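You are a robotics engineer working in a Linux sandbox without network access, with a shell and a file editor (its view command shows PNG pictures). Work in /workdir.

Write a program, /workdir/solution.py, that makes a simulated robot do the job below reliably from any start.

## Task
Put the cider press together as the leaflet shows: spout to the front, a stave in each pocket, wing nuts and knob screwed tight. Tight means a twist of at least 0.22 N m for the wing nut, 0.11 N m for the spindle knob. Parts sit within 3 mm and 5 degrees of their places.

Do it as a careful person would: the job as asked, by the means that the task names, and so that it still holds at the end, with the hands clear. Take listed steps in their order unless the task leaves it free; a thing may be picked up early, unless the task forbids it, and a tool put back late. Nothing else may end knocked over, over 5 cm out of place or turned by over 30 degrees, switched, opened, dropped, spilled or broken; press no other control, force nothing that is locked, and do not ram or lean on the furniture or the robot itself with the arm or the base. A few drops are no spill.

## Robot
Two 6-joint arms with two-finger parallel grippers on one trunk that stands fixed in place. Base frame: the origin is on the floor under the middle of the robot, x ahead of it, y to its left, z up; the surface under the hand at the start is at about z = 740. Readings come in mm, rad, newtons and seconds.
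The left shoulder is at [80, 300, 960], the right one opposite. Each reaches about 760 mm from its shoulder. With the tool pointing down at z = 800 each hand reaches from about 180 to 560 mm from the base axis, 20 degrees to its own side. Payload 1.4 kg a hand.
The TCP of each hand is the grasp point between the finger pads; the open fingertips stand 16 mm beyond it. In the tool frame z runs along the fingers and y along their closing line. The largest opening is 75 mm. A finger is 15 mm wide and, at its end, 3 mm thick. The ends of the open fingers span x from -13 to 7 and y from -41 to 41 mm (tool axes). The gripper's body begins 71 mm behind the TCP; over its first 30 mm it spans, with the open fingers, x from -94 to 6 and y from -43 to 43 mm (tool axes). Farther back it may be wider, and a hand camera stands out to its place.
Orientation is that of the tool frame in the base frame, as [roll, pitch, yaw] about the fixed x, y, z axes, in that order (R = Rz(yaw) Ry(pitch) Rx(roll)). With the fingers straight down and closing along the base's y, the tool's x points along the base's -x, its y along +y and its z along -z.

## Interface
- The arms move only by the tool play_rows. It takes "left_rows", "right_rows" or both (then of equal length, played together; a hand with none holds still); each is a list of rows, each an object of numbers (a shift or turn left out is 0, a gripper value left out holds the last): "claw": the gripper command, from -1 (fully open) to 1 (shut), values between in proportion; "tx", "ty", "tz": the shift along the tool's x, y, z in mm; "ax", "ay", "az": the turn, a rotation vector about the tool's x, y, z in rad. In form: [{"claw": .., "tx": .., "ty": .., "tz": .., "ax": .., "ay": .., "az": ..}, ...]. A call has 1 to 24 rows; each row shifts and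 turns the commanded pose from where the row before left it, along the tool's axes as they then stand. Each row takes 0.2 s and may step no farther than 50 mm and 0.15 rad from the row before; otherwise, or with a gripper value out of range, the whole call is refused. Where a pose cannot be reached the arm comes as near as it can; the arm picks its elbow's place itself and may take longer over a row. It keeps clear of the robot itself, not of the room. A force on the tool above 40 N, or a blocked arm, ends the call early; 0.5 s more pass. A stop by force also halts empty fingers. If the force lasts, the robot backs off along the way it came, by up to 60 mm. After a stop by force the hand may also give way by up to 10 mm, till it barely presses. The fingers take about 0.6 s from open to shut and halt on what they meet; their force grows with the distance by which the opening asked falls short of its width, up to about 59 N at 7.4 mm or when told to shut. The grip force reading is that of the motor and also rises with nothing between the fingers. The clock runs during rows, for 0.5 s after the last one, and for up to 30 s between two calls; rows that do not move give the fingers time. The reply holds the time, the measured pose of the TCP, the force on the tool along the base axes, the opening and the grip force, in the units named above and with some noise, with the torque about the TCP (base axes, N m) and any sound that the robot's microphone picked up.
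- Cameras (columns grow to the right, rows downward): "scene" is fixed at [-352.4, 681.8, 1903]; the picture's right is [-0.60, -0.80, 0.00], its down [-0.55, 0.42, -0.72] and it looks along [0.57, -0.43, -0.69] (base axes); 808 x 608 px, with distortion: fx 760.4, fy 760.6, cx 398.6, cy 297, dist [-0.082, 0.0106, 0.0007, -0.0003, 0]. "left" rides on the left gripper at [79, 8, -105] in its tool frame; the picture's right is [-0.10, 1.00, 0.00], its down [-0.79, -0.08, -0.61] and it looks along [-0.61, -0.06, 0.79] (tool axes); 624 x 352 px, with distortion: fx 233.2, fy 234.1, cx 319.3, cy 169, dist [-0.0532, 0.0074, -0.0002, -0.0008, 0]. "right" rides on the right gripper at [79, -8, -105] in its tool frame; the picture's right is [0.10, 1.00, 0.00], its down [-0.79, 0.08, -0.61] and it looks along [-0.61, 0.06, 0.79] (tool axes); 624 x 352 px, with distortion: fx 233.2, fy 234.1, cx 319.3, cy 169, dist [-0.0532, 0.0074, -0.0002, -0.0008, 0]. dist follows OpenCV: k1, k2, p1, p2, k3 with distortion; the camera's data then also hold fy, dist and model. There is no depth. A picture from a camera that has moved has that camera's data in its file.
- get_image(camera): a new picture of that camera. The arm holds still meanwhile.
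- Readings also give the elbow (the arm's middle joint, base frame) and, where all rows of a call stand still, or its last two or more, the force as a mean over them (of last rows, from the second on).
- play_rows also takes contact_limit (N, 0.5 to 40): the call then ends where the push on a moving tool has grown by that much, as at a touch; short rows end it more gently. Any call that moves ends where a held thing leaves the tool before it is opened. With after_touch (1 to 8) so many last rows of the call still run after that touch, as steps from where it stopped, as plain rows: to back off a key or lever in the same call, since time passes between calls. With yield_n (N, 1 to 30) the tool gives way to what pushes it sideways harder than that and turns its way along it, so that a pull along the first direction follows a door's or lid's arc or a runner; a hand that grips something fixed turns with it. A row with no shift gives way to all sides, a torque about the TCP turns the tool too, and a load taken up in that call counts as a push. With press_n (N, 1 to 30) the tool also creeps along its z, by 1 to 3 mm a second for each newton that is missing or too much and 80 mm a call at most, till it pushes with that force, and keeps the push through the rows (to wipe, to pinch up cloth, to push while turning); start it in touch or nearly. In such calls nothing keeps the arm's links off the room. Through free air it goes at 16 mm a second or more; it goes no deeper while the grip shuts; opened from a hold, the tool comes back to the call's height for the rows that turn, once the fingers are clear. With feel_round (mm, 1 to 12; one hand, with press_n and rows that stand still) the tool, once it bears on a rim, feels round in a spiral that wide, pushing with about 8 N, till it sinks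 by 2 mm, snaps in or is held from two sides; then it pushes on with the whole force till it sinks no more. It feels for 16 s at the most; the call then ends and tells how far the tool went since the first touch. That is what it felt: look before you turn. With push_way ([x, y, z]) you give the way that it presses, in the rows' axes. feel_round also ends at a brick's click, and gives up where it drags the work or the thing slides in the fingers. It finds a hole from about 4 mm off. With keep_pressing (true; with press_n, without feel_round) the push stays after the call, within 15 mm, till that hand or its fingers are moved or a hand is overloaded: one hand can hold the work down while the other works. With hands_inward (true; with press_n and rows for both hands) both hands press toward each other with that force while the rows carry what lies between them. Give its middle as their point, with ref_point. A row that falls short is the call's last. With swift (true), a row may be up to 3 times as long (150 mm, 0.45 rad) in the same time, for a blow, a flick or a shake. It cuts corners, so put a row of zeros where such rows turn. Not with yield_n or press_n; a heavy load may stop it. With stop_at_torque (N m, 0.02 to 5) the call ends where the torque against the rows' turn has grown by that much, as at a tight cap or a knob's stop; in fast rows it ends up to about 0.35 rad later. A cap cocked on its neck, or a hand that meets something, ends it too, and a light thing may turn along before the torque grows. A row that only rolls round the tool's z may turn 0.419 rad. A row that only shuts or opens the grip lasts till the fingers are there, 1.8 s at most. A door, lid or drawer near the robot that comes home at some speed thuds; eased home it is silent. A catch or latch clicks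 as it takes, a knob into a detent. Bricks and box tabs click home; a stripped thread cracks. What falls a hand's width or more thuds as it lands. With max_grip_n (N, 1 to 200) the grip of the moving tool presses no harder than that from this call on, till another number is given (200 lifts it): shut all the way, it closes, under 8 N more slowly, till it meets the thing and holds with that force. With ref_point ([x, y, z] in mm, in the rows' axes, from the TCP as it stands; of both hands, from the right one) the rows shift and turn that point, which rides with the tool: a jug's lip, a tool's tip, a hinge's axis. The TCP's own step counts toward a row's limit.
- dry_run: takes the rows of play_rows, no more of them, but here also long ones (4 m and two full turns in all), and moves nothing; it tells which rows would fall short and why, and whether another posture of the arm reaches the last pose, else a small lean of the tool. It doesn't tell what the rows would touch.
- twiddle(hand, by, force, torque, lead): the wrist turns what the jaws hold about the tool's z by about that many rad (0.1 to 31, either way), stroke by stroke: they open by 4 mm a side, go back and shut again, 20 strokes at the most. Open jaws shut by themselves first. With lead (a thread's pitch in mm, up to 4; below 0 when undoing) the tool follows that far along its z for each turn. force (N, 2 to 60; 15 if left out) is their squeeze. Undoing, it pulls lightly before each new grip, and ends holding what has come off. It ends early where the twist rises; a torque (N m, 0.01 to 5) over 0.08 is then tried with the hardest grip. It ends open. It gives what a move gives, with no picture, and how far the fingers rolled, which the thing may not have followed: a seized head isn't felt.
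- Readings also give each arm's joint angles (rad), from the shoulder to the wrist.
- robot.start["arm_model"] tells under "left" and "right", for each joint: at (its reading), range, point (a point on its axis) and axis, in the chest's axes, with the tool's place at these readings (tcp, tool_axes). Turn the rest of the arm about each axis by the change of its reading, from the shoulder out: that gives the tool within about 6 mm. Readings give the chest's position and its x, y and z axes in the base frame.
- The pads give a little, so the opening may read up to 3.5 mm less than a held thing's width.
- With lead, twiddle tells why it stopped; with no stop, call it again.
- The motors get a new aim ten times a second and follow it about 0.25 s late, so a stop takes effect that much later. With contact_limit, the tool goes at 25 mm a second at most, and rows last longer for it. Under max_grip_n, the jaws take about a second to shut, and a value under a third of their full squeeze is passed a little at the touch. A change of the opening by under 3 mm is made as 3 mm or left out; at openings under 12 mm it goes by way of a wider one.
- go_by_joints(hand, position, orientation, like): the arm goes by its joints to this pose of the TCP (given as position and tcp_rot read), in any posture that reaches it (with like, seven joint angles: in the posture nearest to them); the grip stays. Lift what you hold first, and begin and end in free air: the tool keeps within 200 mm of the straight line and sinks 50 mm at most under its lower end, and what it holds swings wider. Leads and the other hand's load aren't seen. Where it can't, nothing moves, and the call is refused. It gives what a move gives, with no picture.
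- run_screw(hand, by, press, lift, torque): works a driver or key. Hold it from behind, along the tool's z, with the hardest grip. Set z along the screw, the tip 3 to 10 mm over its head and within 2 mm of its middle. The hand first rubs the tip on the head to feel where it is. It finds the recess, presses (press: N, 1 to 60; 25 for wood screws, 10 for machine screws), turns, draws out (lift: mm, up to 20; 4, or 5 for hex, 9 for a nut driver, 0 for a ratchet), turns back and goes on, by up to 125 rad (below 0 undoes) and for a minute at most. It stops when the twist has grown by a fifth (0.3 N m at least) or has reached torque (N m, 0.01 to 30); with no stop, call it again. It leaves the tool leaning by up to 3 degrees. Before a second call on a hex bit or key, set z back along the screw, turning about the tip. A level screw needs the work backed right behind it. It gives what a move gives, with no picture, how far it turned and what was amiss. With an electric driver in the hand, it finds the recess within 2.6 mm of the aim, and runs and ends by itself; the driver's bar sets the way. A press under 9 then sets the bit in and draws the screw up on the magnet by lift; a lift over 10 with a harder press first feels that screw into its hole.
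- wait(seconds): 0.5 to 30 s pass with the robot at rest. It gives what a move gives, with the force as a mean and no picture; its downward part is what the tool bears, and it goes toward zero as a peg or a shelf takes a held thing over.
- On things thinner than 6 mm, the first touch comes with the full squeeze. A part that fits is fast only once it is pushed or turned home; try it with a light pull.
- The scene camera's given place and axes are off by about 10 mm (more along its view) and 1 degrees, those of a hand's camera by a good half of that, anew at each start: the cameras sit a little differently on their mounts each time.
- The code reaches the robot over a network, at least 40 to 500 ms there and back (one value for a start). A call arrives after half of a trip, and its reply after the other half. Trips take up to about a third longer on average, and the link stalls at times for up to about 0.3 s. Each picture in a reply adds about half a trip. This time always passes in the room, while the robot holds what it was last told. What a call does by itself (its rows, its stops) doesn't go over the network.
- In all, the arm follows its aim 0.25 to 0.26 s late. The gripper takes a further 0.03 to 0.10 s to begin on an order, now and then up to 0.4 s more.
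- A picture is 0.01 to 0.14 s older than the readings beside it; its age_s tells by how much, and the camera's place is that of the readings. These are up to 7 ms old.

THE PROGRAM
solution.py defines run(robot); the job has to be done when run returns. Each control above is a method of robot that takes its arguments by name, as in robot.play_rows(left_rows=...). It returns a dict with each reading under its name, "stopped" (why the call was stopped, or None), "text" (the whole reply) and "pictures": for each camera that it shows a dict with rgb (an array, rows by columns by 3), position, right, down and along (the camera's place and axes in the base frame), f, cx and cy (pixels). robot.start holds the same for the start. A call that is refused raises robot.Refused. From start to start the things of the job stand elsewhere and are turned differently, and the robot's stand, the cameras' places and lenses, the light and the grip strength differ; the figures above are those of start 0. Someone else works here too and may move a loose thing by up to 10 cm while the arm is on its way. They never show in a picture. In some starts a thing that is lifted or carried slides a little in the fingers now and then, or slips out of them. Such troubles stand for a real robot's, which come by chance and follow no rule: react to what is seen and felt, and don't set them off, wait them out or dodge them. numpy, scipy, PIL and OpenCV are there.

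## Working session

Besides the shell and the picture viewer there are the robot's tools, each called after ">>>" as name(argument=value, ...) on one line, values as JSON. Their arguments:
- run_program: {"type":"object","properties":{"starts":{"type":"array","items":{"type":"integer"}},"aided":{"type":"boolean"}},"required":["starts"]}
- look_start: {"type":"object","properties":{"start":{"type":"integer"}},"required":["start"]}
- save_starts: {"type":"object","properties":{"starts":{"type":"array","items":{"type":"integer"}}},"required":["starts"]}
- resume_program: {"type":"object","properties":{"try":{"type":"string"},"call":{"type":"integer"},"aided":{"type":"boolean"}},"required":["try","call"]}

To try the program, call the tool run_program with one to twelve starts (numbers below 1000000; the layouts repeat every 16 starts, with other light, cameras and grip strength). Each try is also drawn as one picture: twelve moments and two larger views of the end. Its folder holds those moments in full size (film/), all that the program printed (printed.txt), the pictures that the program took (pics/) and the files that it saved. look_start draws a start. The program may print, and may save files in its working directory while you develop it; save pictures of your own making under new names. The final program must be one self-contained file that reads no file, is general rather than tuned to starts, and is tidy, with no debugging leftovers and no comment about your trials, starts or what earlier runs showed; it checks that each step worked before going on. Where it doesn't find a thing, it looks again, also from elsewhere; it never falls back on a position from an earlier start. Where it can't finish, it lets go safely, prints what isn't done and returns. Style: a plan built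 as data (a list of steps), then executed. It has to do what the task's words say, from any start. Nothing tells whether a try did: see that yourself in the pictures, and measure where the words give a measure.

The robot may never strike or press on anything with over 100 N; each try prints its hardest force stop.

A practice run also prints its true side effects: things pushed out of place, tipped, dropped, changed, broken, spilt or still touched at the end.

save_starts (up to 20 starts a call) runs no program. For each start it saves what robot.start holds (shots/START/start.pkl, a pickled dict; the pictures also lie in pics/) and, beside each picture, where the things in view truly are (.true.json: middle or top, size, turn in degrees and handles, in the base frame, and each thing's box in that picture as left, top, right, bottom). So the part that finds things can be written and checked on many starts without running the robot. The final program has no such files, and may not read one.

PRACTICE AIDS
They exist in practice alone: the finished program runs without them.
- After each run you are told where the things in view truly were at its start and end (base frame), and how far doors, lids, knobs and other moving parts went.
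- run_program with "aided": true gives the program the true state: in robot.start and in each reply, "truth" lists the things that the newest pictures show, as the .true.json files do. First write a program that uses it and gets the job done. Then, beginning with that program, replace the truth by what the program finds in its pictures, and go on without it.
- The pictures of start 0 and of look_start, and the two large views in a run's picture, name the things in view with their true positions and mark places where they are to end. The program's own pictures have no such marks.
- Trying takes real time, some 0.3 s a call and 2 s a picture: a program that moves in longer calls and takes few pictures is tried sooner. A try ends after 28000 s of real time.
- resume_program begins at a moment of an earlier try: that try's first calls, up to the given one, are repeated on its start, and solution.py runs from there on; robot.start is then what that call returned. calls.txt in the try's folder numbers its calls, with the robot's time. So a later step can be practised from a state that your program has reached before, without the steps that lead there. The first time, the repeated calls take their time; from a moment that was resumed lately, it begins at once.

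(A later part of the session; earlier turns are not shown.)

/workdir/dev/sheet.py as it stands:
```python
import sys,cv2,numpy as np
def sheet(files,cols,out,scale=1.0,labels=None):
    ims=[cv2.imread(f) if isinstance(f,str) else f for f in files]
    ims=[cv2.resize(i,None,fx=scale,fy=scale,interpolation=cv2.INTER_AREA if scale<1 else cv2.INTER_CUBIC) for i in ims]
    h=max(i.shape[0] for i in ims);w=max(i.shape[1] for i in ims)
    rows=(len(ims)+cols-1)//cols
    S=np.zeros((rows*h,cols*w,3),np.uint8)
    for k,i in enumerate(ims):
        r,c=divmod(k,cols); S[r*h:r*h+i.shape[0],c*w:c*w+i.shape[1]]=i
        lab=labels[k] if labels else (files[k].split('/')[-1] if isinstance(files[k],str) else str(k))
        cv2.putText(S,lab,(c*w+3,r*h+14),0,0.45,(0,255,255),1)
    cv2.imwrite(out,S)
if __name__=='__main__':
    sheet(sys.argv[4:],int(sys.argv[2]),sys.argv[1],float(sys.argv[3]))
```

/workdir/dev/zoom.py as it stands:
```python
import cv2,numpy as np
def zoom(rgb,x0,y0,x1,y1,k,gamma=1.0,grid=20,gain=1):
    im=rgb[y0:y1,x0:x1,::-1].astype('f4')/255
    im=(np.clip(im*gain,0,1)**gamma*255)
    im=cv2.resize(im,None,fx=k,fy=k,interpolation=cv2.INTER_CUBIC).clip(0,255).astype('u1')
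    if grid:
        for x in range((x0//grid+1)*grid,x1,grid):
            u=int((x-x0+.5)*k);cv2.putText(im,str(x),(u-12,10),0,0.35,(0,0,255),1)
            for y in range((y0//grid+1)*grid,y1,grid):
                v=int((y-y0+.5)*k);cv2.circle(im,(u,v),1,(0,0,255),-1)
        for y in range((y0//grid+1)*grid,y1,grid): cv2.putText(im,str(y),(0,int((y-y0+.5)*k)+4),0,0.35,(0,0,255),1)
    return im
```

```bash
cd /workdir; cat src/b_mesh.py src/c_hand.py
```

```text
# ---------------------------------------------------------------- meshes


def prism(outline, low, high, stuff, pose=None):
    """A convex outline, counter-clockwise, drawn up from low to high."""
    n = len(outline)
    points = np.array([(x, y, z) for z in (low, high) for x, y in outline], float)
    faces = [list(range(n))[::-1], list(range(n, 2 * n))]
    faces += [[i, (i + 1) % n, n + (i + 1) % n, n + i] for i in range(n)]
    return (points if pose is None else apply(pose, points)), faces, stuff


def block(xs, ys, zs, stuff, pose=None):
    return prism([(xs[0], ys[0]), (xs[1], ys[0]), (xs[1], ys[1]), (xs[0], ys[1])], *zs, stuff, pose)


def lathe(profile, stuff, pose=None, n=32, ring=False, notch=0.0):
    """A profile of (radius, z), from the foot up the outside, spun about z.

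    A ring's profile is a closed loop; a notch leaves twice that angle open toward -x.
    """
    angles = np.linspace(-PI + notch, PI - notch, n, endpoint=notch > 0)
    points = np.array([(r * math.cos(a), r * math.sin(a), z) for r, z in profile for a in angles])
    m = len(profile)
    faces = [[k * n + i, k * n + (i + 1) % n, (k + 1) % m * n + (i + 1) % n, (k + 1) % m * n + i]
             for k in range(m if ring else m - 1) for i in range(n - 1 if notch else n)]
    if not ring:
        faces += [list(range(n))[::-1], list(range((m - 1) * n, m * n))]
    if notch:
        faces += [[k * n for k in range(m)], [k * n + n - 1 for k in range(m)][::-1]]
    return (points if pose is None else apply(pose, points)), faces, stuff


def tube(inner, outer, low, high, stuff, pose=None, n=32, notch=0.0):
    return lathe([(inner, low), (outer, low), (outer, high), (inner, high)], stuff, pose, n, True, notch)


def polygon(sides, apothem, yaw=0.0):
    radius = apothem / math.cos(PI / sides)
    return [(radius * math.cos(a), radius * math.sin(a)) for a in yaw + (np.arange(sides) + 0.5) * 2 * PI / sides]


def circle(radius, pose, n=20):
    """The rim of a hole, as pairs of points."""
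    ring = apply(pose, [(x, y, 0) for x, y in polygon(n, radius * (1 + math.cos(PI / n)) / 2)])
    return list(zip(ring, np.roll(ring, -1, 0)))


class Shape:
    """A mesh with its edges, marks drawn on it, and the boxes and rings that stand for it in collisions."""

    def __init__(self, pieces, marks=(), solids=()):
        points, triangles, normals, stuffs, sides = [], [], [], [], {}
        for own, faces, stuff in pieces:
            first = len(points)
            points += list(own)
            for face in faces:
                corners = own[face]
                normal = unit(np.cross(corners, np.roll(corners, -1, 0)).sum(0))
                face = [first + i for i in face]
                for a, b in zip(face, face[1:] + face[:1]):
                    sides.setdefault((min(a, b), max(a, b)), []).append(normal)
                for b, c in zip(face[1:], face[2:]):
                    triangles.append((face[0], b, c))
                    normals.append(normal)
                    stuffs.append(stuff)
        for a, b in marks:
            sides[len(points), len(points) + 1] = [np.zeros(3)] * 2
            points += [a, b]
        self.points = np.array(points, float)
        self.triangles, self.normals = self.points[np.array(triangles, int).reshape(-1, 3)], np.reshape(normals, (-1, 3))
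        self.stuffs = np.array(stuffs)
        self.edges = np.array(list(sides))
        self.edge_normals = np.array([pair[:2] for pair in sides.values()])
        self.creased = (self.edge_normals[:, 0] * self.edge_normals[:, 1]).sum(1) < 0.8
        self.middle = (self.points.min(0) + self.points.max(0)) / 2
        self.radius = np.linalg.norm(self.points - self.middle, axis=1).max()
        self.solids = solids

    def outline(self, eye):
        """Which edges could show from a point, and the outward direction of those on the silhouette."""
        sight = eye - self.points[self.edges[:, 0]]
        facing = (self.edge_normals * sight[:, None]).sum(2) >= 0
        rim = facing[:, 0] != facing[:, 1]
        shown = np.flatnonzero(rim | (self.creased & facing[:, 0]))
        return shown, self.edge_normals[shown].sum(1) * rim[shown, None]

    def hides(self, eye, points, slack=0.6):
        """Which points lie behind the shape's surface, seen from a point."""
        rays, out = points - eye, np.zeros(len(points), bool)
        far, way = np.linalg.norm(rays, axis=1), self.middle - eye
        rays = rays / far[:, None]
        along = np.clip(rays @ way, 0, far)
        near = np.flatnonzero(np.linalg.norm(rays * along[:, None] - way, axis=1) < self.radius)
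        if len(near) and len(self.triangles):
            corners = self.triangles - eye
            depth = (corners[:, 0] * self.normals).sum(1)
            front = depth < 0
            corners, rays = corners[front], rays[near].astype(np.float32)
            inside = np.ones((len(near), len(corners)), bool)
            for k in range(3):
                inside &= rays @ unit(np.cross(corners[:, k], corners[:, k - 1])).T.astype(np.float32) >= -1e-7
            ray, face = np.nonzero(inside)
            behind = far[near][ray] * (rays[ray] * self.normals[front][face]).sum(1) - depth[front][face]
            out[near[ray[behind < -slack]]] = True
        return out
# ---------------------------------------------------------------- the gripper

# Lines that a hand's camera sees on its own open gripper (the right one; the left one is its mirror image).
GRIPPER_LINES = (
    ((5.9, -40.6, 12.8), (6.5, -44.8, -13.3), (5.5, -61.2, -50.0), (3.8, -62.5, -67.6)),
    ((3.9, -37.8, 15.5), (-7.9, -37.3, 12.9), (-44.6, -39.35, -28.5)),
    ((5.8, 40.6, 12.9), (6.2, 44.8, -12.6), (6.3, 62.4, -54.7), (6.15, 62.45, -62.7), (-33.8, 61.9, -63.0)),
    ((3.4, 37.85, 15.8), (-7.6, 37.3, 13.3), (-56.2, 40.4, -40.8)),
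    ((6.65, -27.1, -64.7), (6.6, -6.5, -64.65)), ((3.05, -2.15, -65.0), (5.65, -2.75, -74.3)),
    ((1.2, -63.0, -69.6), (-37.2, -63.1, -69.5)), ((6.15, 62.45, -62.7), (4.0, 44.4, -61.7)),
    ((-1.1, -0.9, -71.0), (-1.0, 17.5, -71.05)), ((6.4, -23.2, -81.15), (6.35, 22.2, -81.1)),
    ((6.35, -23.2, -77.75), (7.2, 22.4, -78.25)))
FULL_OPENING = 75.0
FINGERTIP = 16.0


def gripper_wire(hand):
    lines = [np.array(line) * (1, -SIDE[hand], 1) for line in GRIPPER_LINES]
    return Shape([], [pair for line in lines for pair in zip(line, line[1:])])


def camera_mount(hand):
    """Where a hand's camera is meant to sit in the tool's frame."""
    along = unit(np.array([-0.609, -0.0605 * SIDE[hand], 0.791]))
    right = unit(np.cross(along, (0, 0, 1.0)))
    return frame(np.c_[right, np.cross(along, right), along], (79, 7.8 * SIDE[hand], -105))


def slab(sections, stuff):
    """A solid through level rectangles, each given as z, (x from, to), (y from, to)."""
    points = np.array([(xs[i], ys[j], z) for z, xs, ys in sections for i, j in ((0, 0), (1, 0), (1, 1), (0, 1))], float)
    last = 4 * len(sections) - 4
    faces = [[3, 2, 1, 0], [last, last + 1, last + 2, last + 3]]
    for k, i in itertools.product(range(0, last, 4), range(4)):
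        a, b = k + i, k + (i + 1) % 4
        faces += [[a, b, b + 4], [a, b + 4, a + 4]]
    return points, faces, stuff


# A finger from root to tip: z, how far back it reaches in x, and its thickness.  Its front is at x = 6.3.
FINGER = ((-70, -93, 25.5), (-53, -93, 25), (-44, -62, 21), (-13, -31, 7.5), (13, -8, 3), (16, -4, 2.5))


def gripper_shape(opening, grow=0.0):
    """The fingers and the body as a mesh, grown all round by a margin."""
    pieces = [block((-94, 7 + grow), (-44 - grow, 44 + grow), (-135, -62 + grow), "black")]
    for sign in (-1, 1):
        pieces.append(slab([(z + grow * (z > 0), (back - grow, 6.3 + grow),
                             sorted((sign * (opening / 2 - grow), sign * (opening / 2 + thick + grow))))
                            for z, back, thick in FINGER], "black"))
    return Shape(pieces)
```

```bash
cd /workdir; cat src/d_vision.py; cat dev/load.py; cat dev/lib0.py
```

```text
# ---------------------------------------------------------------- pictures and edge fitting


class Picture:
    """A picture with its lens and its colour gradients."""

    def __init__(self, data):
        self.rgb = np.asarray(data["rgb"], np.float32)
        self.focal = np.array([data["f"], data.get("fy", data["f"])])
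        self.centre = np.array([data["cx"], data["cy"]])
        self.dist = np.array(data.get("dist", np.zeros(5)), float)
        self.size = np.array(self.rgb.shape[1::-1])
        smooth = cv2.GaussianBlur(self.rgb, (0, 0), 0.6)
        self.slopes = [cv2.Scharr(smooth, cv2.CV_32F, 1 - k, k) / 32 for k in (0, 1)]

    def project(self, points):
        """Pixels of points in the camera's frame; those behind it land far outside."""
        flat = np.clip(points[..., :2] / np.maximum(points[..., 2:], 1e-3), -2.2, 2.2)
        x, y = flat[..., 0], flat[..., 1]
        k1, k2, p1, p2, k3 = self.dist
        r2 = x * x + y * y
        gain = 1 + r2 * (k1 + r2 * (k2 + r2 * k3))
        return np.stack([x * gain + 2 * p1 * x * y + p2 * (r2 + 2 * x * x),
                         y * gain + 2 * p2 * x * y + p1 * (r2 + 2 * y * y)], -1) * self.focal + self.centre

    def rays(self, pixels):
        lens = np.array([[self.focal[0], 0, self.centre[0]], [0, self.focal[1], self.centre[1]], [0, 0, 1]])
        flat = cv2.undistortPoints(np.array(pixels, float).reshape(-1, 1, 2), lens, self.dist)[:, 0]
        return np.c_[flat, np.ones(len(flat))]

    def shows(self, pixels, border=3):
        return ((pixels >= border) & (pixels <= self.size - 1 - border)).all(-1)


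def sample(image, pixels):
    """An image's values at pixels of any array shape; zero outside."""
    flat = pixels.reshape(-1, 2).astype(np.float32)
    grid = np.resize(flat, (len(flat) // 1024 + 1, 1024, 2))
    values = cv2.remap(image, grid, None, cv2.INTER_LINEAR)
    return values.reshape(-1, *image.shape[2:])[:len(flat)].reshape(pixels.shape[:-1] + image.shape[2:])


class Contour:
    """Points along the edges of a shape that a camera would see; pose is the shape's, in the camera's frame."""

    def __init__(self, picture, shape, pose, others=(), spacing=3.0):
        eye = inv(pose)[:3, 3]
        shown, outward = shape.outline(eye)
        ends = shape.points[shape.edges[shown]]
        seen = apply(pose, ends)
        size = np.linalg.norm(np.diff(picture.project(seen), axis=1)[:, 0], axis=1) / spacing
        count = np.clip(np.ceil(size), 1, 150).astype(int)
        edge = np.repeat(np.arange(len(shown)), count)
        part = (np.arange(len(edge)) - np.repeat(np.cumsum(count) - count, count) + 0.5) / count[edge]
        points = ends[edge, 0] + part[:, None] * (ends[edge, 1] - ends[edge, 0])
        weight = np.minimum(size / count, 1)[edge]
        self.whole = weight.sum()
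        seen = apply(pose, points)
        keep = np.flatnonzero(picture.shows(picture.project(seen)) & (seen[:, 2] > 20))
        keep = keep[~shape.hides(eye, points[keep])]
        self.unhidden = weight[keep].sum()
        for other, other_pose in others:
            back = inv(other_pose)
            keep = keep[~other.hides(back[:3, 3], apply(back, seen[keep]))]
        self.picture, self.edge, self.part = picture, shown[edge[keep]], part[keep]
        self.points, self.weight = points[keep], weight[keep]
        pixels = self.pixels(pose)
        along = unit(self.pixels(pose, 0.1 * unit(ends[:, 1] - ends[:, 0])[edge[keep]]) - pixels)
        self.normal = along[:, ::-1] * (1, -1)
        outward = outward[edge[keep]]
        self.rim = outward.any(1)
        self.normal[((self.pixels(pose, 0.1 * outward) - pixels) * self.normal).sum(1) < 0] *= -1

    def pixels(self, pose, offset=0.0):
        return self.picture.project(apply(pose, self.points + offset))

    def across(self, pose):
        """Where each point falls, measured across its edge."""
        return (self.pixels(pose) * self.normal).sum(1)

    def slopes(self, pose):
        """How that changes with the shape's pose (n by 6)."""
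        here = self.pixels(pose)
        by_shift = np.stack([((self.pixels(pose, 0.01 * e) - here) * self.normal).sum(1) for e in np.eye(3)], 1) / 0.01
        return np.c_[by_shift, np.cross(self.points, by_shift)]

    def strengths(self, pose, offsets):
        """How strong an edge of the right direction the picture has at each offset across each point."""
        spots = self.pixels(pose)[:, None] + offsets[:, None] * self.normal[:, None]
        along = self.normal[:, None, ::-1] * (1, -1)
        gx, gy = (sum(sample(s, spots + k * along) for k in (-1, 0, 1)) / 3 for s in self.picture.slopes)
        nx, ny = self.normal[:, 0, None, None], self.normal[:, 1, None, None]
        return np.linalg.norm(gx * nx + gy * ny, axis=2) - 0.5 * np.linalg.norm(gy * nx - gx * ny, axis=2)

    def candidates(self, pose, reach, most=4):
        """The clearest edges of the picture within reach of each point: their places across and their worth."""
        offsets = np.arange(-math.ceil(reach) - 0.5, math.ceil(reach) + 0.6, 0.5)
        strength = self.strengths(pose, offsets)
        before, here, after = strength[:, :-2], strength[:, 1:-1], strength[:, 2:]
        peaks = np.where((here >= before) & (here > after) & (here > 2.0), here, 0)
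        rows, best = np.arange(len(peaks))[:, None], np.argsort(-peaks, 1)[:, :most]
        fine = 0.25 * (after - before) / np.maximum(2 * here - before - after, 1e-6)
        peaks = peaks[rows, best]
        worth = np.sqrt(peaks / np.maximum(peaks[:, :1], 1e-6)) * np.minimum(peaks / 7, 1)
        return self.across(pose)[:, None] + offsets[1:-1][best] + np.clip(fine[rows, best], -0.3, 0.3), worth


class Fit:
    """A shape's pose fitted to one picture's edges, starting from a belief (pose and covariance)."""

    def __init__(self, picture, shape, prior, cov, others=(), start=None, reach=None):
        self.pose, self.prior = prior if start is None else start, prior
        self.info, self.support, self.seen, self.score = np.zeros((6, 6)), 0.0, 0.0, 0.0
        stiffness = np.linalg.inv(cov + spread(0.02, 0.01))
        for last in (False, True):
            self.contour = contour = Contour(picture, shape, self.pose, others)
            self.seen = contour.weight.sum()
            if self.seen < 6:
                self.score = 0.0
                return
            slopes = contour.slopes(self.pose)
            doubt = np.sqrt(((slopes @ cov) * slopes).sum(1).mean())
            wide = 1.0 if last else min(max(doubt, 0.8), reach or 4.0)
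            places, worth = contour.candidates(self.pose, 2.5 * wide + 1)
            weight = contour.weight / (0.35 ** 2 * (1 + self.seen / 60))
            slopes, fatter = np.c_[slopes, -1.0 * contour.rim], 0.0
            for width in np.geomspace(wide, 0.6, 5 if last else 8):
                miss = places + fatter * contour.rim[:, None] - contour.across(self.pose)[:, None]
                like = worth * np.exp(-0.5 * (miss / width) ** 2)
                share = like / (like.sum(1, keepdims=True) + 0.15) * weight[:, None]
                info = slopes.T @ (slopes * share.sum(1)[:, None])
                pull = slopes.T @ (share * miss).sum(1)
                info[6, 6] += 1 / 0.2 ** 2
                pull[6] -= fatter / 0.2 ** 2
                total = info.copy()
                total[:6, :6] += stiffness
                pull[:6] -= stiffness @ six_of(inv(prior) @ self.pose)
                change = np.linalg.solve(total, pull)
                self.pose, fatter = self.pose @ step_of(change[:6]), fatter + change[6]
        self.info = info[:6, :6] - np.outer(info[:6, 6], info[:6, 6]) / info[6, 6]
        self.offset = six_of(inv(prior) @ self.pose)
        self.surprise = self.offset @ stiffness @ self.offset
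        self.hits = (worth * np.exp(-0.5 * (miss / 0.8) ** 2)).max(1)
        self.support = self.hits @ contour.weight / self.seen
        self.score = (self.hits - 0.25) @ contour.weight / math.sqrt(1 + self.seen / 60) - 0.25 * self.surprise


def best_fit(picture, shape, prior, cov, others=(), tries=3000, keep=5):
    """The best fit; where the belief is loose, several starts are drawn from it and rated first."""
    contour = Contour(picture, shape, prior, others, 5.0)
    best = Fit(picture, shape, prior, cov, others)
    if len(contour.points) < 4:
        return best
    slopes = contour.slopes(prior)
    doubt = np.sqrt(((slopes @ cov) * slopes).sum(1).mean())
    if doubt < 1.2:
        return best
    reach = min(3 * doubt + 2, 40)
    offsets = np.arange(-math.ceil(reach), math.ceil(reach) + 0.1)
    strength = np.clip(contour.strengths(prior, offsets), 0, 12).astype(np.float32)
    strength = cv2.GaussianBlur(strength, (0, 1), max(0.6, doubt / 6))
    values, vectors = np.linalg.eigh(cov)
    root = vectors * np.sqrt(np.maximum(values, 0))
    draws = np.random.default_rng(0).normal(size=(tries, 6)) * np.linspace(0.5, 1.5, tries)[:, None]
    moves = draws @ (slopes @ root).T
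    index = np.clip(np.rint(moves - offsets[0]).astype(int), 0, len(offsets) - 1)
    rating = strength[np.arange(len(strength)), index] @ contour.weight
    for _ in range(keep):
        k = rating.argmax()
        rating[np.sqrt(((moves - moves[k]) ** 2).mean(1)) < max(1.5, doubt / 3)] = -1
        fit = Fit(picture, shape, prior, cov, others, prior @ step_of(root @ draws[k]), max(1.2, doubt / 3))
        best = fit if fit.score > best.score else best
    return best
"""Load the src modules into one namespace, as the built solution has them."""
import glob,sys,pickle,os
import numpy as np
np.set_printoptions(precision=2,suppress=True,linewidth=170)
def load(ns,upto='z'):
    for f in sorted(glob.glob('/workdir/src/*.py')):
        if os.path.basename(f)[0]<=upto: exec(compile(open(f).read(),f,'exec'),ns)
import numpy as np, time, pickle
from scipy.spatial.transform import Rotation as Rot
def T(R,p):
    M=np.eye(4);M[:3,:3]=R;M[:3,3]=p;return M
def rz(a): return Rot.from_euler('z',a).as_matrix()
def ry(a): return Rot.from_euler('y',a).as_matrix()
def rx(a): return Rot.from_euler('x',a).as_matrix()
DOWN=np.diag([-1.,1,-1])
def pose(r,h): return T(Rot.from_euler('xyz',r[h+'_tcp_rot']).as_matrix(),r[h+'_position'])
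def rows_to(A,B,step=45,turn=0.14,n=None):
    d=B[:3,3]-A[:3,3]; w=Rot.from_matrix(A[:3,:3].T@B[:3,:3]).as_rotvec()
    n=n or max(1,int(np.ceil(max(np.linalg.norm(d)/step,np.linalg.norm(w)/turn))))
    out=[];R=A[:3,:3]
    for i in range(n):
        t=R.T@d/n
        out.append(dict(tx=t[0],ty=t[1],tz=t[2],ax=w[0]/n,ay=w[1]/n,az=w[2]/n))
        R=R@Rot.from_rotvec(w/n).as_matrix()
    return [{k:float(v) for k,v in o.items()} for o in out]

SIDE={'left':1,'right':-1}
LO=np.array([-2.58,-1.536,0.035,-1.536,-1.536,-2.059]);HI=np.array([2.58,2.059,3.054,1.536,1.536,2.059])
def q_of(r,h):
    a=r[h+'_joint angles'];s=-SIDE[h]
    return np.array([s*a[0],a[1],a[3],a[4],s*(a[5]-np.pi/2),s*a[6]])
def tr(*p): return T(np.eye(3),p)
def fk_all(h,q):
    M=T(rz(q[0]),[60,300*SIDE[h],960]);out=[M]
    M=M@T(ry(q[1]),[20,0,0]);out.append(M)
    M=M@T(ry(q[2]),[0,0,264]);out.append(M)
    M=M@T(ry(q[3]),[-60,0,245]);out.append(M)
    M=M@T(rx(q[4]),[0,0,74.05]);out.append(M)
    M=M@T(rz(q[5]),[0,0,0]);out.append(M)
    out.append(M@tr(44,0,166.3))
    return out
def fk(h,q): return fk_all(h,q)[-1]
def ik(h,M):
    R=M[:3,:3];W=M[:3,3]-R@[44,0,166.3]-[60,300*SIDE[h],960]
    q1=np.arctan2(W[1],W[0]);A=rz(-q1)@R
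    q5=np.arcsin(np.clip(-A[1,2],-1,1));p=np.arctan2(A[0,2],A[2,2]);q6=np.arctan2(A[1,0],A[1,1])
    if p<-0.5:p+=2*np.pi
    u=np.hypot(W[0],W[1])-20-74.05*np.sin(p);v=W[2]-74.05*np.cos(p)
    L=np.hypot(60,245);c=(u*u+v*v-264**2-L*L)/(2*264*L)
    if abs(c)>1:return None
    e=np.arccos(c);q2=np.arctan2(u,v)-np.arctan2(L*np.sin(e),264+L*np.cos(e));q3=e+np.arctan2(60,245)
    return np.array([q1,q2,q3,p-q2-q3,q5,q6])
def margin(h,M):
    q=ik(h,M)
    if q is None:return -9
    return min((q-LO).min(),(HI-q).min(),q[2]-0.3)
def cam_nom(h):
    s=SIDE[h]
    al=np.array([-0.61,-0.06*s,0.79]);ri=np.array([-0.1*s,1,0]);al/=np.linalg.norm(al);ri-=al*(ri@al);ri/=np.linalg.norm(ri)
    return T(np.c_[ri,np.cross(al,ri),al],[79,8*s,-105])
def cam_T(p): 
    R=np.c_[p['right'],p['down'],p['along']];u,_,v=np.linalg.svd(R);return T(u@v,p['position'])
def ray(p,uv):
    import cv2
    K=np.array([[p['f'],0,p['cx']],[0,p['fy'],p['cy']],[0,0,1]])
    n=cv2.undistortPoints(np.array(uv,float).reshape(-1,1,2),K,np.array(p['dist'],float)).reshape(-1,2)
    return np.c_[n,np.ones(len(n))]
def on_z(p,uv,z,C=None):
    C=cam_T(p) if C is None else C
    d=ray(p,uv)@C[:3,:3].T
    return C[:3,3]+d*((z-C[2,3])/d[:,2])[:,None]

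def tool(p,head=0,tilt=0): return T(rz(np.radians(head))@ry(-np.radians(tilt))@DOWN,p)
def row(A,B):
    D=np.linalg.inv(A)@B;w=Rot.from_matrix(D[:3,:3]).as_rotvec()
    return dict(zip(('tx','ty','tz','ax','ay','az'),map(float,np.r_[D[:3,3],w])))
class Bot:
    def __init__(s,robot):
        s.robot=robot;s.r=robot.start;s.cmd={h:pose(s.r,h) for h in SIDE};s.log=[]
    def play(s,h,Ms,**k):
        rows=[];A=s.cmd[h]
        for B in Ms: rows.append(row(A,B));A=B
        for i in range(0,len(rows),24):
            s.r=s.robot.play_rows(**{h+'_rows':rows[i:i+24]},**k)
            if s.r['stopped'] or 'out of reach' in s.r['text']:
                print('STOP',s.r['text']);s.cmd[h]=pose(s.r,h);return False
        s.cmd[h]=A;return True
    def go(s,h,B,**k):
        a,b=ik(h,s.cmd[h]),ik(h,B)
        if margin(h,B)<0: print('unreachable',h,B[:3,3],b);return False
        for n in range(1,200):
            Ms=[fk(h,a+(b-a)*i/n) for i in range(n+1)]
            v=np.array([list(row(Ms[i],Ms[i+1]).values()) for i in range(n)])
            if np.linalg.norm(v[:,:3],axis=1).max()<45 and np.linalg.norm(v[:,3:],axis=1).max()<0.14:break
        return s.play(h,Ms[1:]+[Ms[-1]],**k)
    def claw(s,h,c,**k):
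        s.r=s.robot.play_rows(**{h+'_rows':[dict(claw=c)]},**k)
    def snap(s,cam,tag=''):
        g=s.robot.get_image(camera=cam)
        s.log.append(dict(cam=cam,tag=tag,pic=g['pictures'][cam],r={k:v for k,v in s.r.items() if k not in('pictures',)},cmd=dict(s.cmd),truth=g.get('truth')))
    def save(s): pickle.dump(s.log,open('log.pkl','wb'))
def view_pose(h,target,dist,head,tilt,up=12):
    M=tool([0,0,0],head,tilt);C=M@cam_nom(h)
    d=C[:3,:3]@[0,-np.sin(np.radians(up)),np.cos(np.radians(up))]
    M[:3,3]=np.array(target)-dist*d-C[:3,3];return M
```

```bash
cd /workdir; cat dev/models.py; cat dev/dims.json; cat dev/ba.py
```

```text
# parametric part models (development only)
DIM=dict(
 base=dict(bx=80,by=130,bh=18,py=100,pr=8,ps=170,sr=5,pt=205,sx=66,sy=116),
 pan=dict(R=76,Ri=73,H=24,f=4,a=51,h=20,w=17,wo=62,l0=63,l1=66,lw=11,lh=20,ew=16,e0=15,e1=24,ey=116,hy=100,hr=9,sw=8,so=11,sh=14,sx=108),
 hoop=dict(R=68,Ri=54,H=21,Rs=65,t=3),
 plate=dict(R=47,H=14,r=14,top=100,cr=11),
 wheel=dict(R=46,r=6,z=6,a=12,h=15,b=6.5,sw=3.5,s0=3,s1=11),
 knob=dict(R=13,H=12,top=25),
 nut=dict(R=9,H=11,r=5,t=2,x0=8,z0=3,x1=23,z1=14,x2=21,z2=23,x3=16,z3=23,z4=11),
 washer=dict(R=13,r=5.5,H=2),
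 yoke=dict(L=122,w=17,z0=18,z1=42,hy=100,hr=6,nw=13,nh=49,sr=8,c0=72,c1=75,cr=12,sq=6,q1=89,tr=4,top=102),
 rack=dict(x=58,y=88,H=22),
 stave=dict(a=5,b=16,H=100),
 rest=dict(x=20,y=48,H=4,py=26,pw=4,px=15,ph=14),
 cradle=dict(x=27,y=70,H=4,yi=50,h=26),
)
class D_(dict):
    __getattr__=dict.__getitem__
def make(kind,d=None):
    d=D_(d or DIM[kind]);M=[]
    if kind=='base':
        P=[block((-d.bx,d.bx),(-d.by,d.by),(0,d.bh),'oak')]
        for s in (-1,1):
            P.append(lathe([(d.pr,d.bh),(d.pr,d.ps-2),(d.pr-2,d.ps),(d.sr,d.ps),(d.sr,d.pt)],'steel',shift(0,s*d.py),20))
            for t in (-1,1):M+=circle(4.5,shift(t*d.sx,s*d.sy,d.bh),10)
    if kind=='pan':
        P=[tube(d.Ri,d.R,0,d.H,'red',n=54,notch=d.sw/d.Ri),prism(polygon(24,d.Ri+.6),0.5,d.f,'red'),prism(polygon(9,d.a),d.f,d.h,'red')]
        for k in range(9):
            P.append(block((d.l0,d.l1),(-d.lw,d.lw),(d.f,d.lh),'red',turn(2,k*40*DEG)))
            c=apply(turn(2,-20*DEG),[(d.a,d.w,0),(d.wo,d.w,0)])[:,:2]
            P.append(prism([c[0],c[1],c[1]*(1,-1),c[0]*(1,-1)],d.f,d.h,'red',turn(2,(k*40+20)*DEG)))
        for s in (0,PI):
            P.append(block((-d.ew,d.ew),(d.Ri,d.ey),(d.e0,d.e1),'red',turn(2,s)));M+=circle(d.hr,turn(2,s)@shift(0,d.hy,d.e1))
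        P.append(block((-d.sx,-d.Ri),(-d.so,d.so),(0,d.f),'red'))
        for ys in ((d.sw,d.so),(-d.so,-d.sw)):P.append(block((-d.sx,-d.Ri-1),ys,(0,d.sh),'red'))
    if kind=='hoop':P=[lathe([(d.Rs,0),(d.R,0),(d.R,d.H),(d.Ri,d.H),(d.Ri,d.H-d.t),(d.Rs,d.H-d.t)],'steel',n=54,ring=True)]
    if kind=='plate':P=[lathe([(d.R,0),(d.R,d.H),(d.r,d.H),(d.r,d.top)],'oak',n=36)];M=circle(d.cr,shift(0,0,d.top))
    if kind=='wheel':
        P=[lathe([(d.R+d.r*math.cos(a),d.z+d.r*math.sin(a)) for a in np.arange(12)*PI/6],'green',n=40,ring=True),
           lathe([(d.b*2**.5,0),(d.a*2**.5,0),(d.a*2**.5,d.h),(d.b*2**.5,d.h)],'green',turn(2,PI/4),4,True)]
        P+=[block((d.a,d.R),(-d.sw,d.sw),(d.s0,d.s1),'green',turn(2,k*PI/2)) for k in range(4)]
    if kind=='knob':P=[lathe([(d.R,0)]+[(d.R*math.cos(a),d.H+(d.top-d.H)*math.sin(a)) for a in np.arange(7)*PI/13],'black',n=20)]
    if kind=='nut':
        P=[tube(d.r,d.R,0,d.H,'brass',n=20)]
        P+=[prism([(d.x0,d.z0),(d.x1,d.z1),(d.x2,d.z2),(d.x3,d.z3),(d.x0,d.z4)],-d.t,d.t,'brass',turn(2,s)@turn(0,PI/2)) for s in (0,PI)]
    if kind=='washer':P=[tube(d.r,d.R,0,d.H,'steel',n=24)]
    if kind=='yoke':
        P=[block((-d.w,d.w),(-d.L,d.L),(d.z0,d.z1),'oak'),prism(polygon(6,d.nw),d.z1,d.nh,'brass'),
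           lathe([(d.sr,0),(d.sr,d.c0),(d.cr,d.c0),(d.cr,d.c1),(d.tr,d.c1),(d.tr,d.top)],'steel',n=16),block((-d.sq,d.sq),(-d.sq,d.sq),(d.c1,d.q1),'steel')]
        for s in (-1,1):M+=circle(d.hr,shift(0,s*d.hy,d.z1),14)+circle(d.hr,shift(0,s*d.hy,d.z0),14)
    if kind=='rack':P=[block((-d.x,d.x),(-d.y,d.y),(0,d.H),'pine')]
    if kind=='stave':P=[block((-d.a,d.a),(-d.b,d.b),(0,d.H),'oak')]
    if kind=='rest':P=[block((-d.x,d.x),(-d.y,d.y),(0,d.H),'pine')]+[block((-d.px,d.px),(s*d.py-d.pw,s*d.py+d.pw),(d.H,d.ph),'pine') for s in (-1,1)]
    if kind=='cradle':P=[block((-d.x,d.x),(-d.yi,d.yi),(0,d.H),'pine')]+[block((-d.x,d.x),ys,(0,d.h),'pine') for ys in ((d.yi,d.y),(-d.y,-d.yi))]
    return Shape(P,M)
{"base": {"bx": 79.3648319102479, "by": 127.10333039066239, "bh": 24.400149627005995, "py": 102.03603610168533, "pr": 7.890510688292049, "ps": 175.73453621303275, "sr": 4.808306339903418, "pt": 215.70200729961883, "sx": 64.08682131883488, "sy": 111.45915111446934}, "pan": {"R": 79.91406078297979, "Ri": 76.91935775172436, "H": 23.248046733508247, "f": 3.1845755049560758, "a": 50.285576385014124, "h": 21.015617912428716, "w": 16.434489546169235, "wo": 61.33229272973254, "l0": 61.52501922574169, "l1": 64.75268966589391, "lw": 10.843537465987767, "lh": 20.930153462978677, "ew": 16.93286886527246, "e0": 11.739405704062431, "e1": 21.0288488523914, "ey": 117.84068966290131, "hy": 102.01787540774234, "hr": 8.974515762187304, "sw": 8.025784083627112, "so": 10.946164282363227, "sh": 14.769494785182458, "sx": 103.77135378943107}, "hoop": {"R": 66.99515174314107, "Ri": 53.28986308940389, "H": 20.345763481664118, "Rs": 67.34674570432189, "t": 0.8445480552268775}, "plate": {"R": 46.952420576769065, "H": 15.423438730777818, "r": 14.821879613165185, "top": 99.20452768694818, "cr": 10.740193058335674},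 "wheel": {"R": 48.0200352236039, "r": 5.736228070487857, "z": 5.465533833634536, "a": 11.8274188221489, "h": 12.959715778155159, "b": 5.535552469554981, "sw": 3.514188040434384, "s0": 2.2168234331535794, "s1": 8.48395863521159}, "knob": {"R": 12.954047803546615, "H": 13.019101366229584, "top": 22.4995670488431}, "nut": {"R": 9.393668828403722, "H": 10.050537071125692, "r": 5.250435184234708, "t": 1.8011032564026412, "x0": 7.44538728177073, "z0": -1.8285893177949748, "x1": 22.559842318806847, "z1": 12.83845263126192, "x2": 21.987732792218324, "z2": 20.988604952734324, "x3": 14.960294238990556, "z3": 21.826484288963037, "z4": 9.377084145723165}, "washer": {"R": 12.506734748211317, "r": 5.508360703956146, "H": 1.8277667340811246}, "yoke": {"L": 121.94329819580713, "w": 16.76278112186706, "z0": 18.102893275255642, "z1": 43.564177405192396, "hy": 101.95287566923834, "hr": 5.50368541080639, "nw": 13.389368560858328, "nh": 51.9705508844785, "sr": 7.196020932299787, "c0": 77.64626131047453, "c1": 77.88027073832954, "cr": 10.957118284407837, "sq": 4.794617029402758, "q1": 93.1617134933474, "tr": 3.6067178077764237, "top": 102.37673011648431}, "rack": {"x": 59.74875870858507, "y": 84.82789145653942, "H": 25.539019906079435}, "stave": {"a": 4.510288584041654, "b": 15.567590750449053, "H": 100}, "rest": {"x": 17.80038878195168, "y": 49.97689495608178, "H": 5.395796658544599, "py": 26.04673145375365, "pw": 3.7972964270907186, "px": 15.853484787116297, "ph": 13.391100149016241}, "cradle": {"x": 23.776998781879676, "y": 69.85004581702785, "H": 5.393023502033108, "yi": 50.24895801313314, "h": 27.266891052110033}}import sys;sys.path.insert(0,'/workdir/dev')
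from load import *;load(globals(),'d')
exec(open('/workdir/dev/models.py').read())
from zoom import zoom
from sheet import sheet
import json,os
if os.path.exists('/workdir/dev/dims.json'):
    for k,v in json.load(open('/workdir/dev/dims.json')).items():DIM[k].update({a:b for a,b in v.items() if a in DIM[k]})
def overlay(pic,items,k=2,crop=None,flip=True,gamma=.8):
    x0,y0,x1,y1=crop or (0,0,*pic.size)
    im=zoom(pic.rgb,x0,y0,x1,y1,k,gamma,0,1.2)
    for px,col in items:
        for j,u in enumerate(px): cv2.circle(im,tuple(np.clip((((u-[x0,y0]+.5)*k-.5)*8).round(),-1e5,1e5).astype(int)),6,col if isinstance(col,tuple) else ((0,255,0) if col[j] else (255,0,255)),-1,cv2.LINE_AA,3)
    return np.ascontiguousarray(im[::-1,::-1]) if flip else im
class Scene:
    """views: dict(pic,hand,q,w,cam); bodies: name -> [kind,pose,sd6]"""
    def shapes(s): s.S={k:make(k) for k in DIM}
    def others(s,v,name):
        C=inv(v['cam']);o=[(s.S[b[0]],C@b[1]) for n,b in s.B.items() if n!=name]
        if v['hand'] in HANDS:o.append((gripper_shape(v['w'],1.5),inv(s.mount[v['hand']])))
        return o
    def adjust(s,reach,free,iters=3,prior_sd=4.,only=None):
        s.shapes();names=list(s.B);nv=len(s.V);nb=len(names)
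        dk=[(k,a) for k in DIM for a in DIM[k] if free(k,a)];n=6*nv+6*nb+len(dk)
        obs=[]
        for i,v in enumerate(s.V):
            for j,nm in enumerate(names):
                kind,P,_=s.B[nm];rel=inv(v['cam'])@P
                if length(rel[:3,3])>520 and v['hand']!='scene':continue
                ct=Contour(v['pic'],s.S[kind],rel,s.others(v,nm))
                if ct.weight.sum()<8:continue
                obs.append((i,j,ct,*ct.candidates(rel,2.5*reach+1)))
        dS={}
        for k,a in dk: dS[k,a]=(make(k,{**DIM[k],a:DIM[k][a]+.01}).points-s.S[k].points)/.01
        for width in np.geomspace(reach,.6,iters):
            s.shapes();H=np.zeros((n,n));g=np.zeros(n);tot=hit=0
            for i,j,ct,pl,wo in obs:
                kind,P,_=s.B[names[j]];rel=inv(s.V[i]['cam'])@P;S=s.S[kind];e=S.edges[ct.edge];t=ct.part[:,None]
                ct.points=S.points[e[:,0]]*(1-t)+S.points[e[:,1]]*t
                J=ct.slopes(rel);m=pl-ct.across(rel)[:,None];like=wo*np.exp(-.5*(m/width)**2)
                sh=like/(like.sum(1,keepdims=True)+.15)*ct.weight[:,None]/.5**2
                idx=[q for q,(k,a) in enumerate(dk) if k==kind]
                Jd=[((dS[dk[q]][e[:,0]]*(1-t)+dS[dk[q]][e[:,1]]*t)*J[:,:3]).sum(1) for q in idx]
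                A=np.column_stack([-J@adjoint(inv(rel)),J]+Jd);ix=np.r_[6*i:6*i+6,6*nv+6*j:6*nv+6*j+6,6*nv+6*nb+np.array(idx,int)]
                H[np.ix_(ix,ix)]+=A.T@(A*sh.sum(1)[:,None]);g[ix]+=A.T@(sh*m).sum(1)
                tot+=ct.weight.sum();hit+=like.max(1)@ct.weight
            for i,v in enumerate(s.V):H[6*i:6*i+6,6*i:6*i+6]+=np.linalg.inv(spread(5,2))
            for j,nm in enumerate(names):H[6*nv+6*j:6*nv+6*j+6,6*nv+6*j:6*nv+6*j+6]+=np.linalg.inv(s.B[nm][2])
            H[np.arange(n-len(dk),n),np.arange(n-len(dk),n)]+=1/prior_sd**2
            x=np.linalg.solve(H,g)
            for i,v in enumerate(s.V):v['cam']=v['cam']@step_of(x[6*i:6*i+6])
            for j,nm in enumerate(names):s.B[nm][1]=s.B[nm][1]@step_of(x[6*nv+6*j:6*nv+6*j+6])
            for q,(k,a) in enumerate(dk):DIM[k][a]+=x[n-len(dk)+q]
        s.C=np.linalg.inv(H);s.sd={k:np.sqrt(s.C[n-len(dk)+q,n-len(dk)+q]) for q,k in enumerate(dk)}
        s.shapes();print('hit',round(hit/tot,3),flush=True)
    def draw(s,i,k=1,crop=None,only=None):
        v=s.V[i];it=[]
        for nm,(kind,P,_) in s.B.items():
            rel=inv(v['cam'])@P;ct=Contour(v['pic'],s.S[kind],rel,s.others(v,nm),3 if k<3 else 1.5);it.append((ct.pixels(rel),(0,255,0)))
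        return overlay(v['pic'],it,k,crop,v['hand']!='scene')
    def close(s,i,nm,size=450,half=None,at=None):
        v=s.V[i];kind,P,_=s.B[nm];u=v['pic'].project(apply(inv(v['cam'])@P,s.S[kind].points if at is None else [at]));c=(u.min(0)+u.max(0))/2;h=half or int(np.ptp(u,axis=0).max()/2+6)
        h=min(h,175);c=np.clip(c.astype(int),h,v['pic'].size-h);return s.draw(i,size/(2*h),(*(c-h),*(c+h)))
    def report(s):
        for k in DIM:print(k,' '.join(f"{a}={b:.2f}"+(f"({s.sd[k,a]:.1f})" if s.sd.get((k,a),0)>.25 else '') for a,b in DIM[k].items()))
    def save(s,f):
        json.dump(DIM,open('/workdir/dev/dims.json','w'));pickle.dump((s.B,s.mount,[{k:x for k,x in v.items() if k!='pic'} for v in s.V]),open(f,'wb'))
    def load(s,f,log):
        s.B,s.mount,s.V=pickle.load(open(f,'rb'));L=pickle.load(open(log,'rb'))
        for v in s.V:v['pic']=Picture(L[v['i']]['pic'])
        s.shapes()
def fit_mount(h,pic):
    M=camera_mount(h);A=adjoint(M);f=best_fit(pic,gripper_wire(h),inv(M),A@spread((3,3.3,7),.35)@A.T,tries=8000,keep=6);return inv(f.pose),f.support
```

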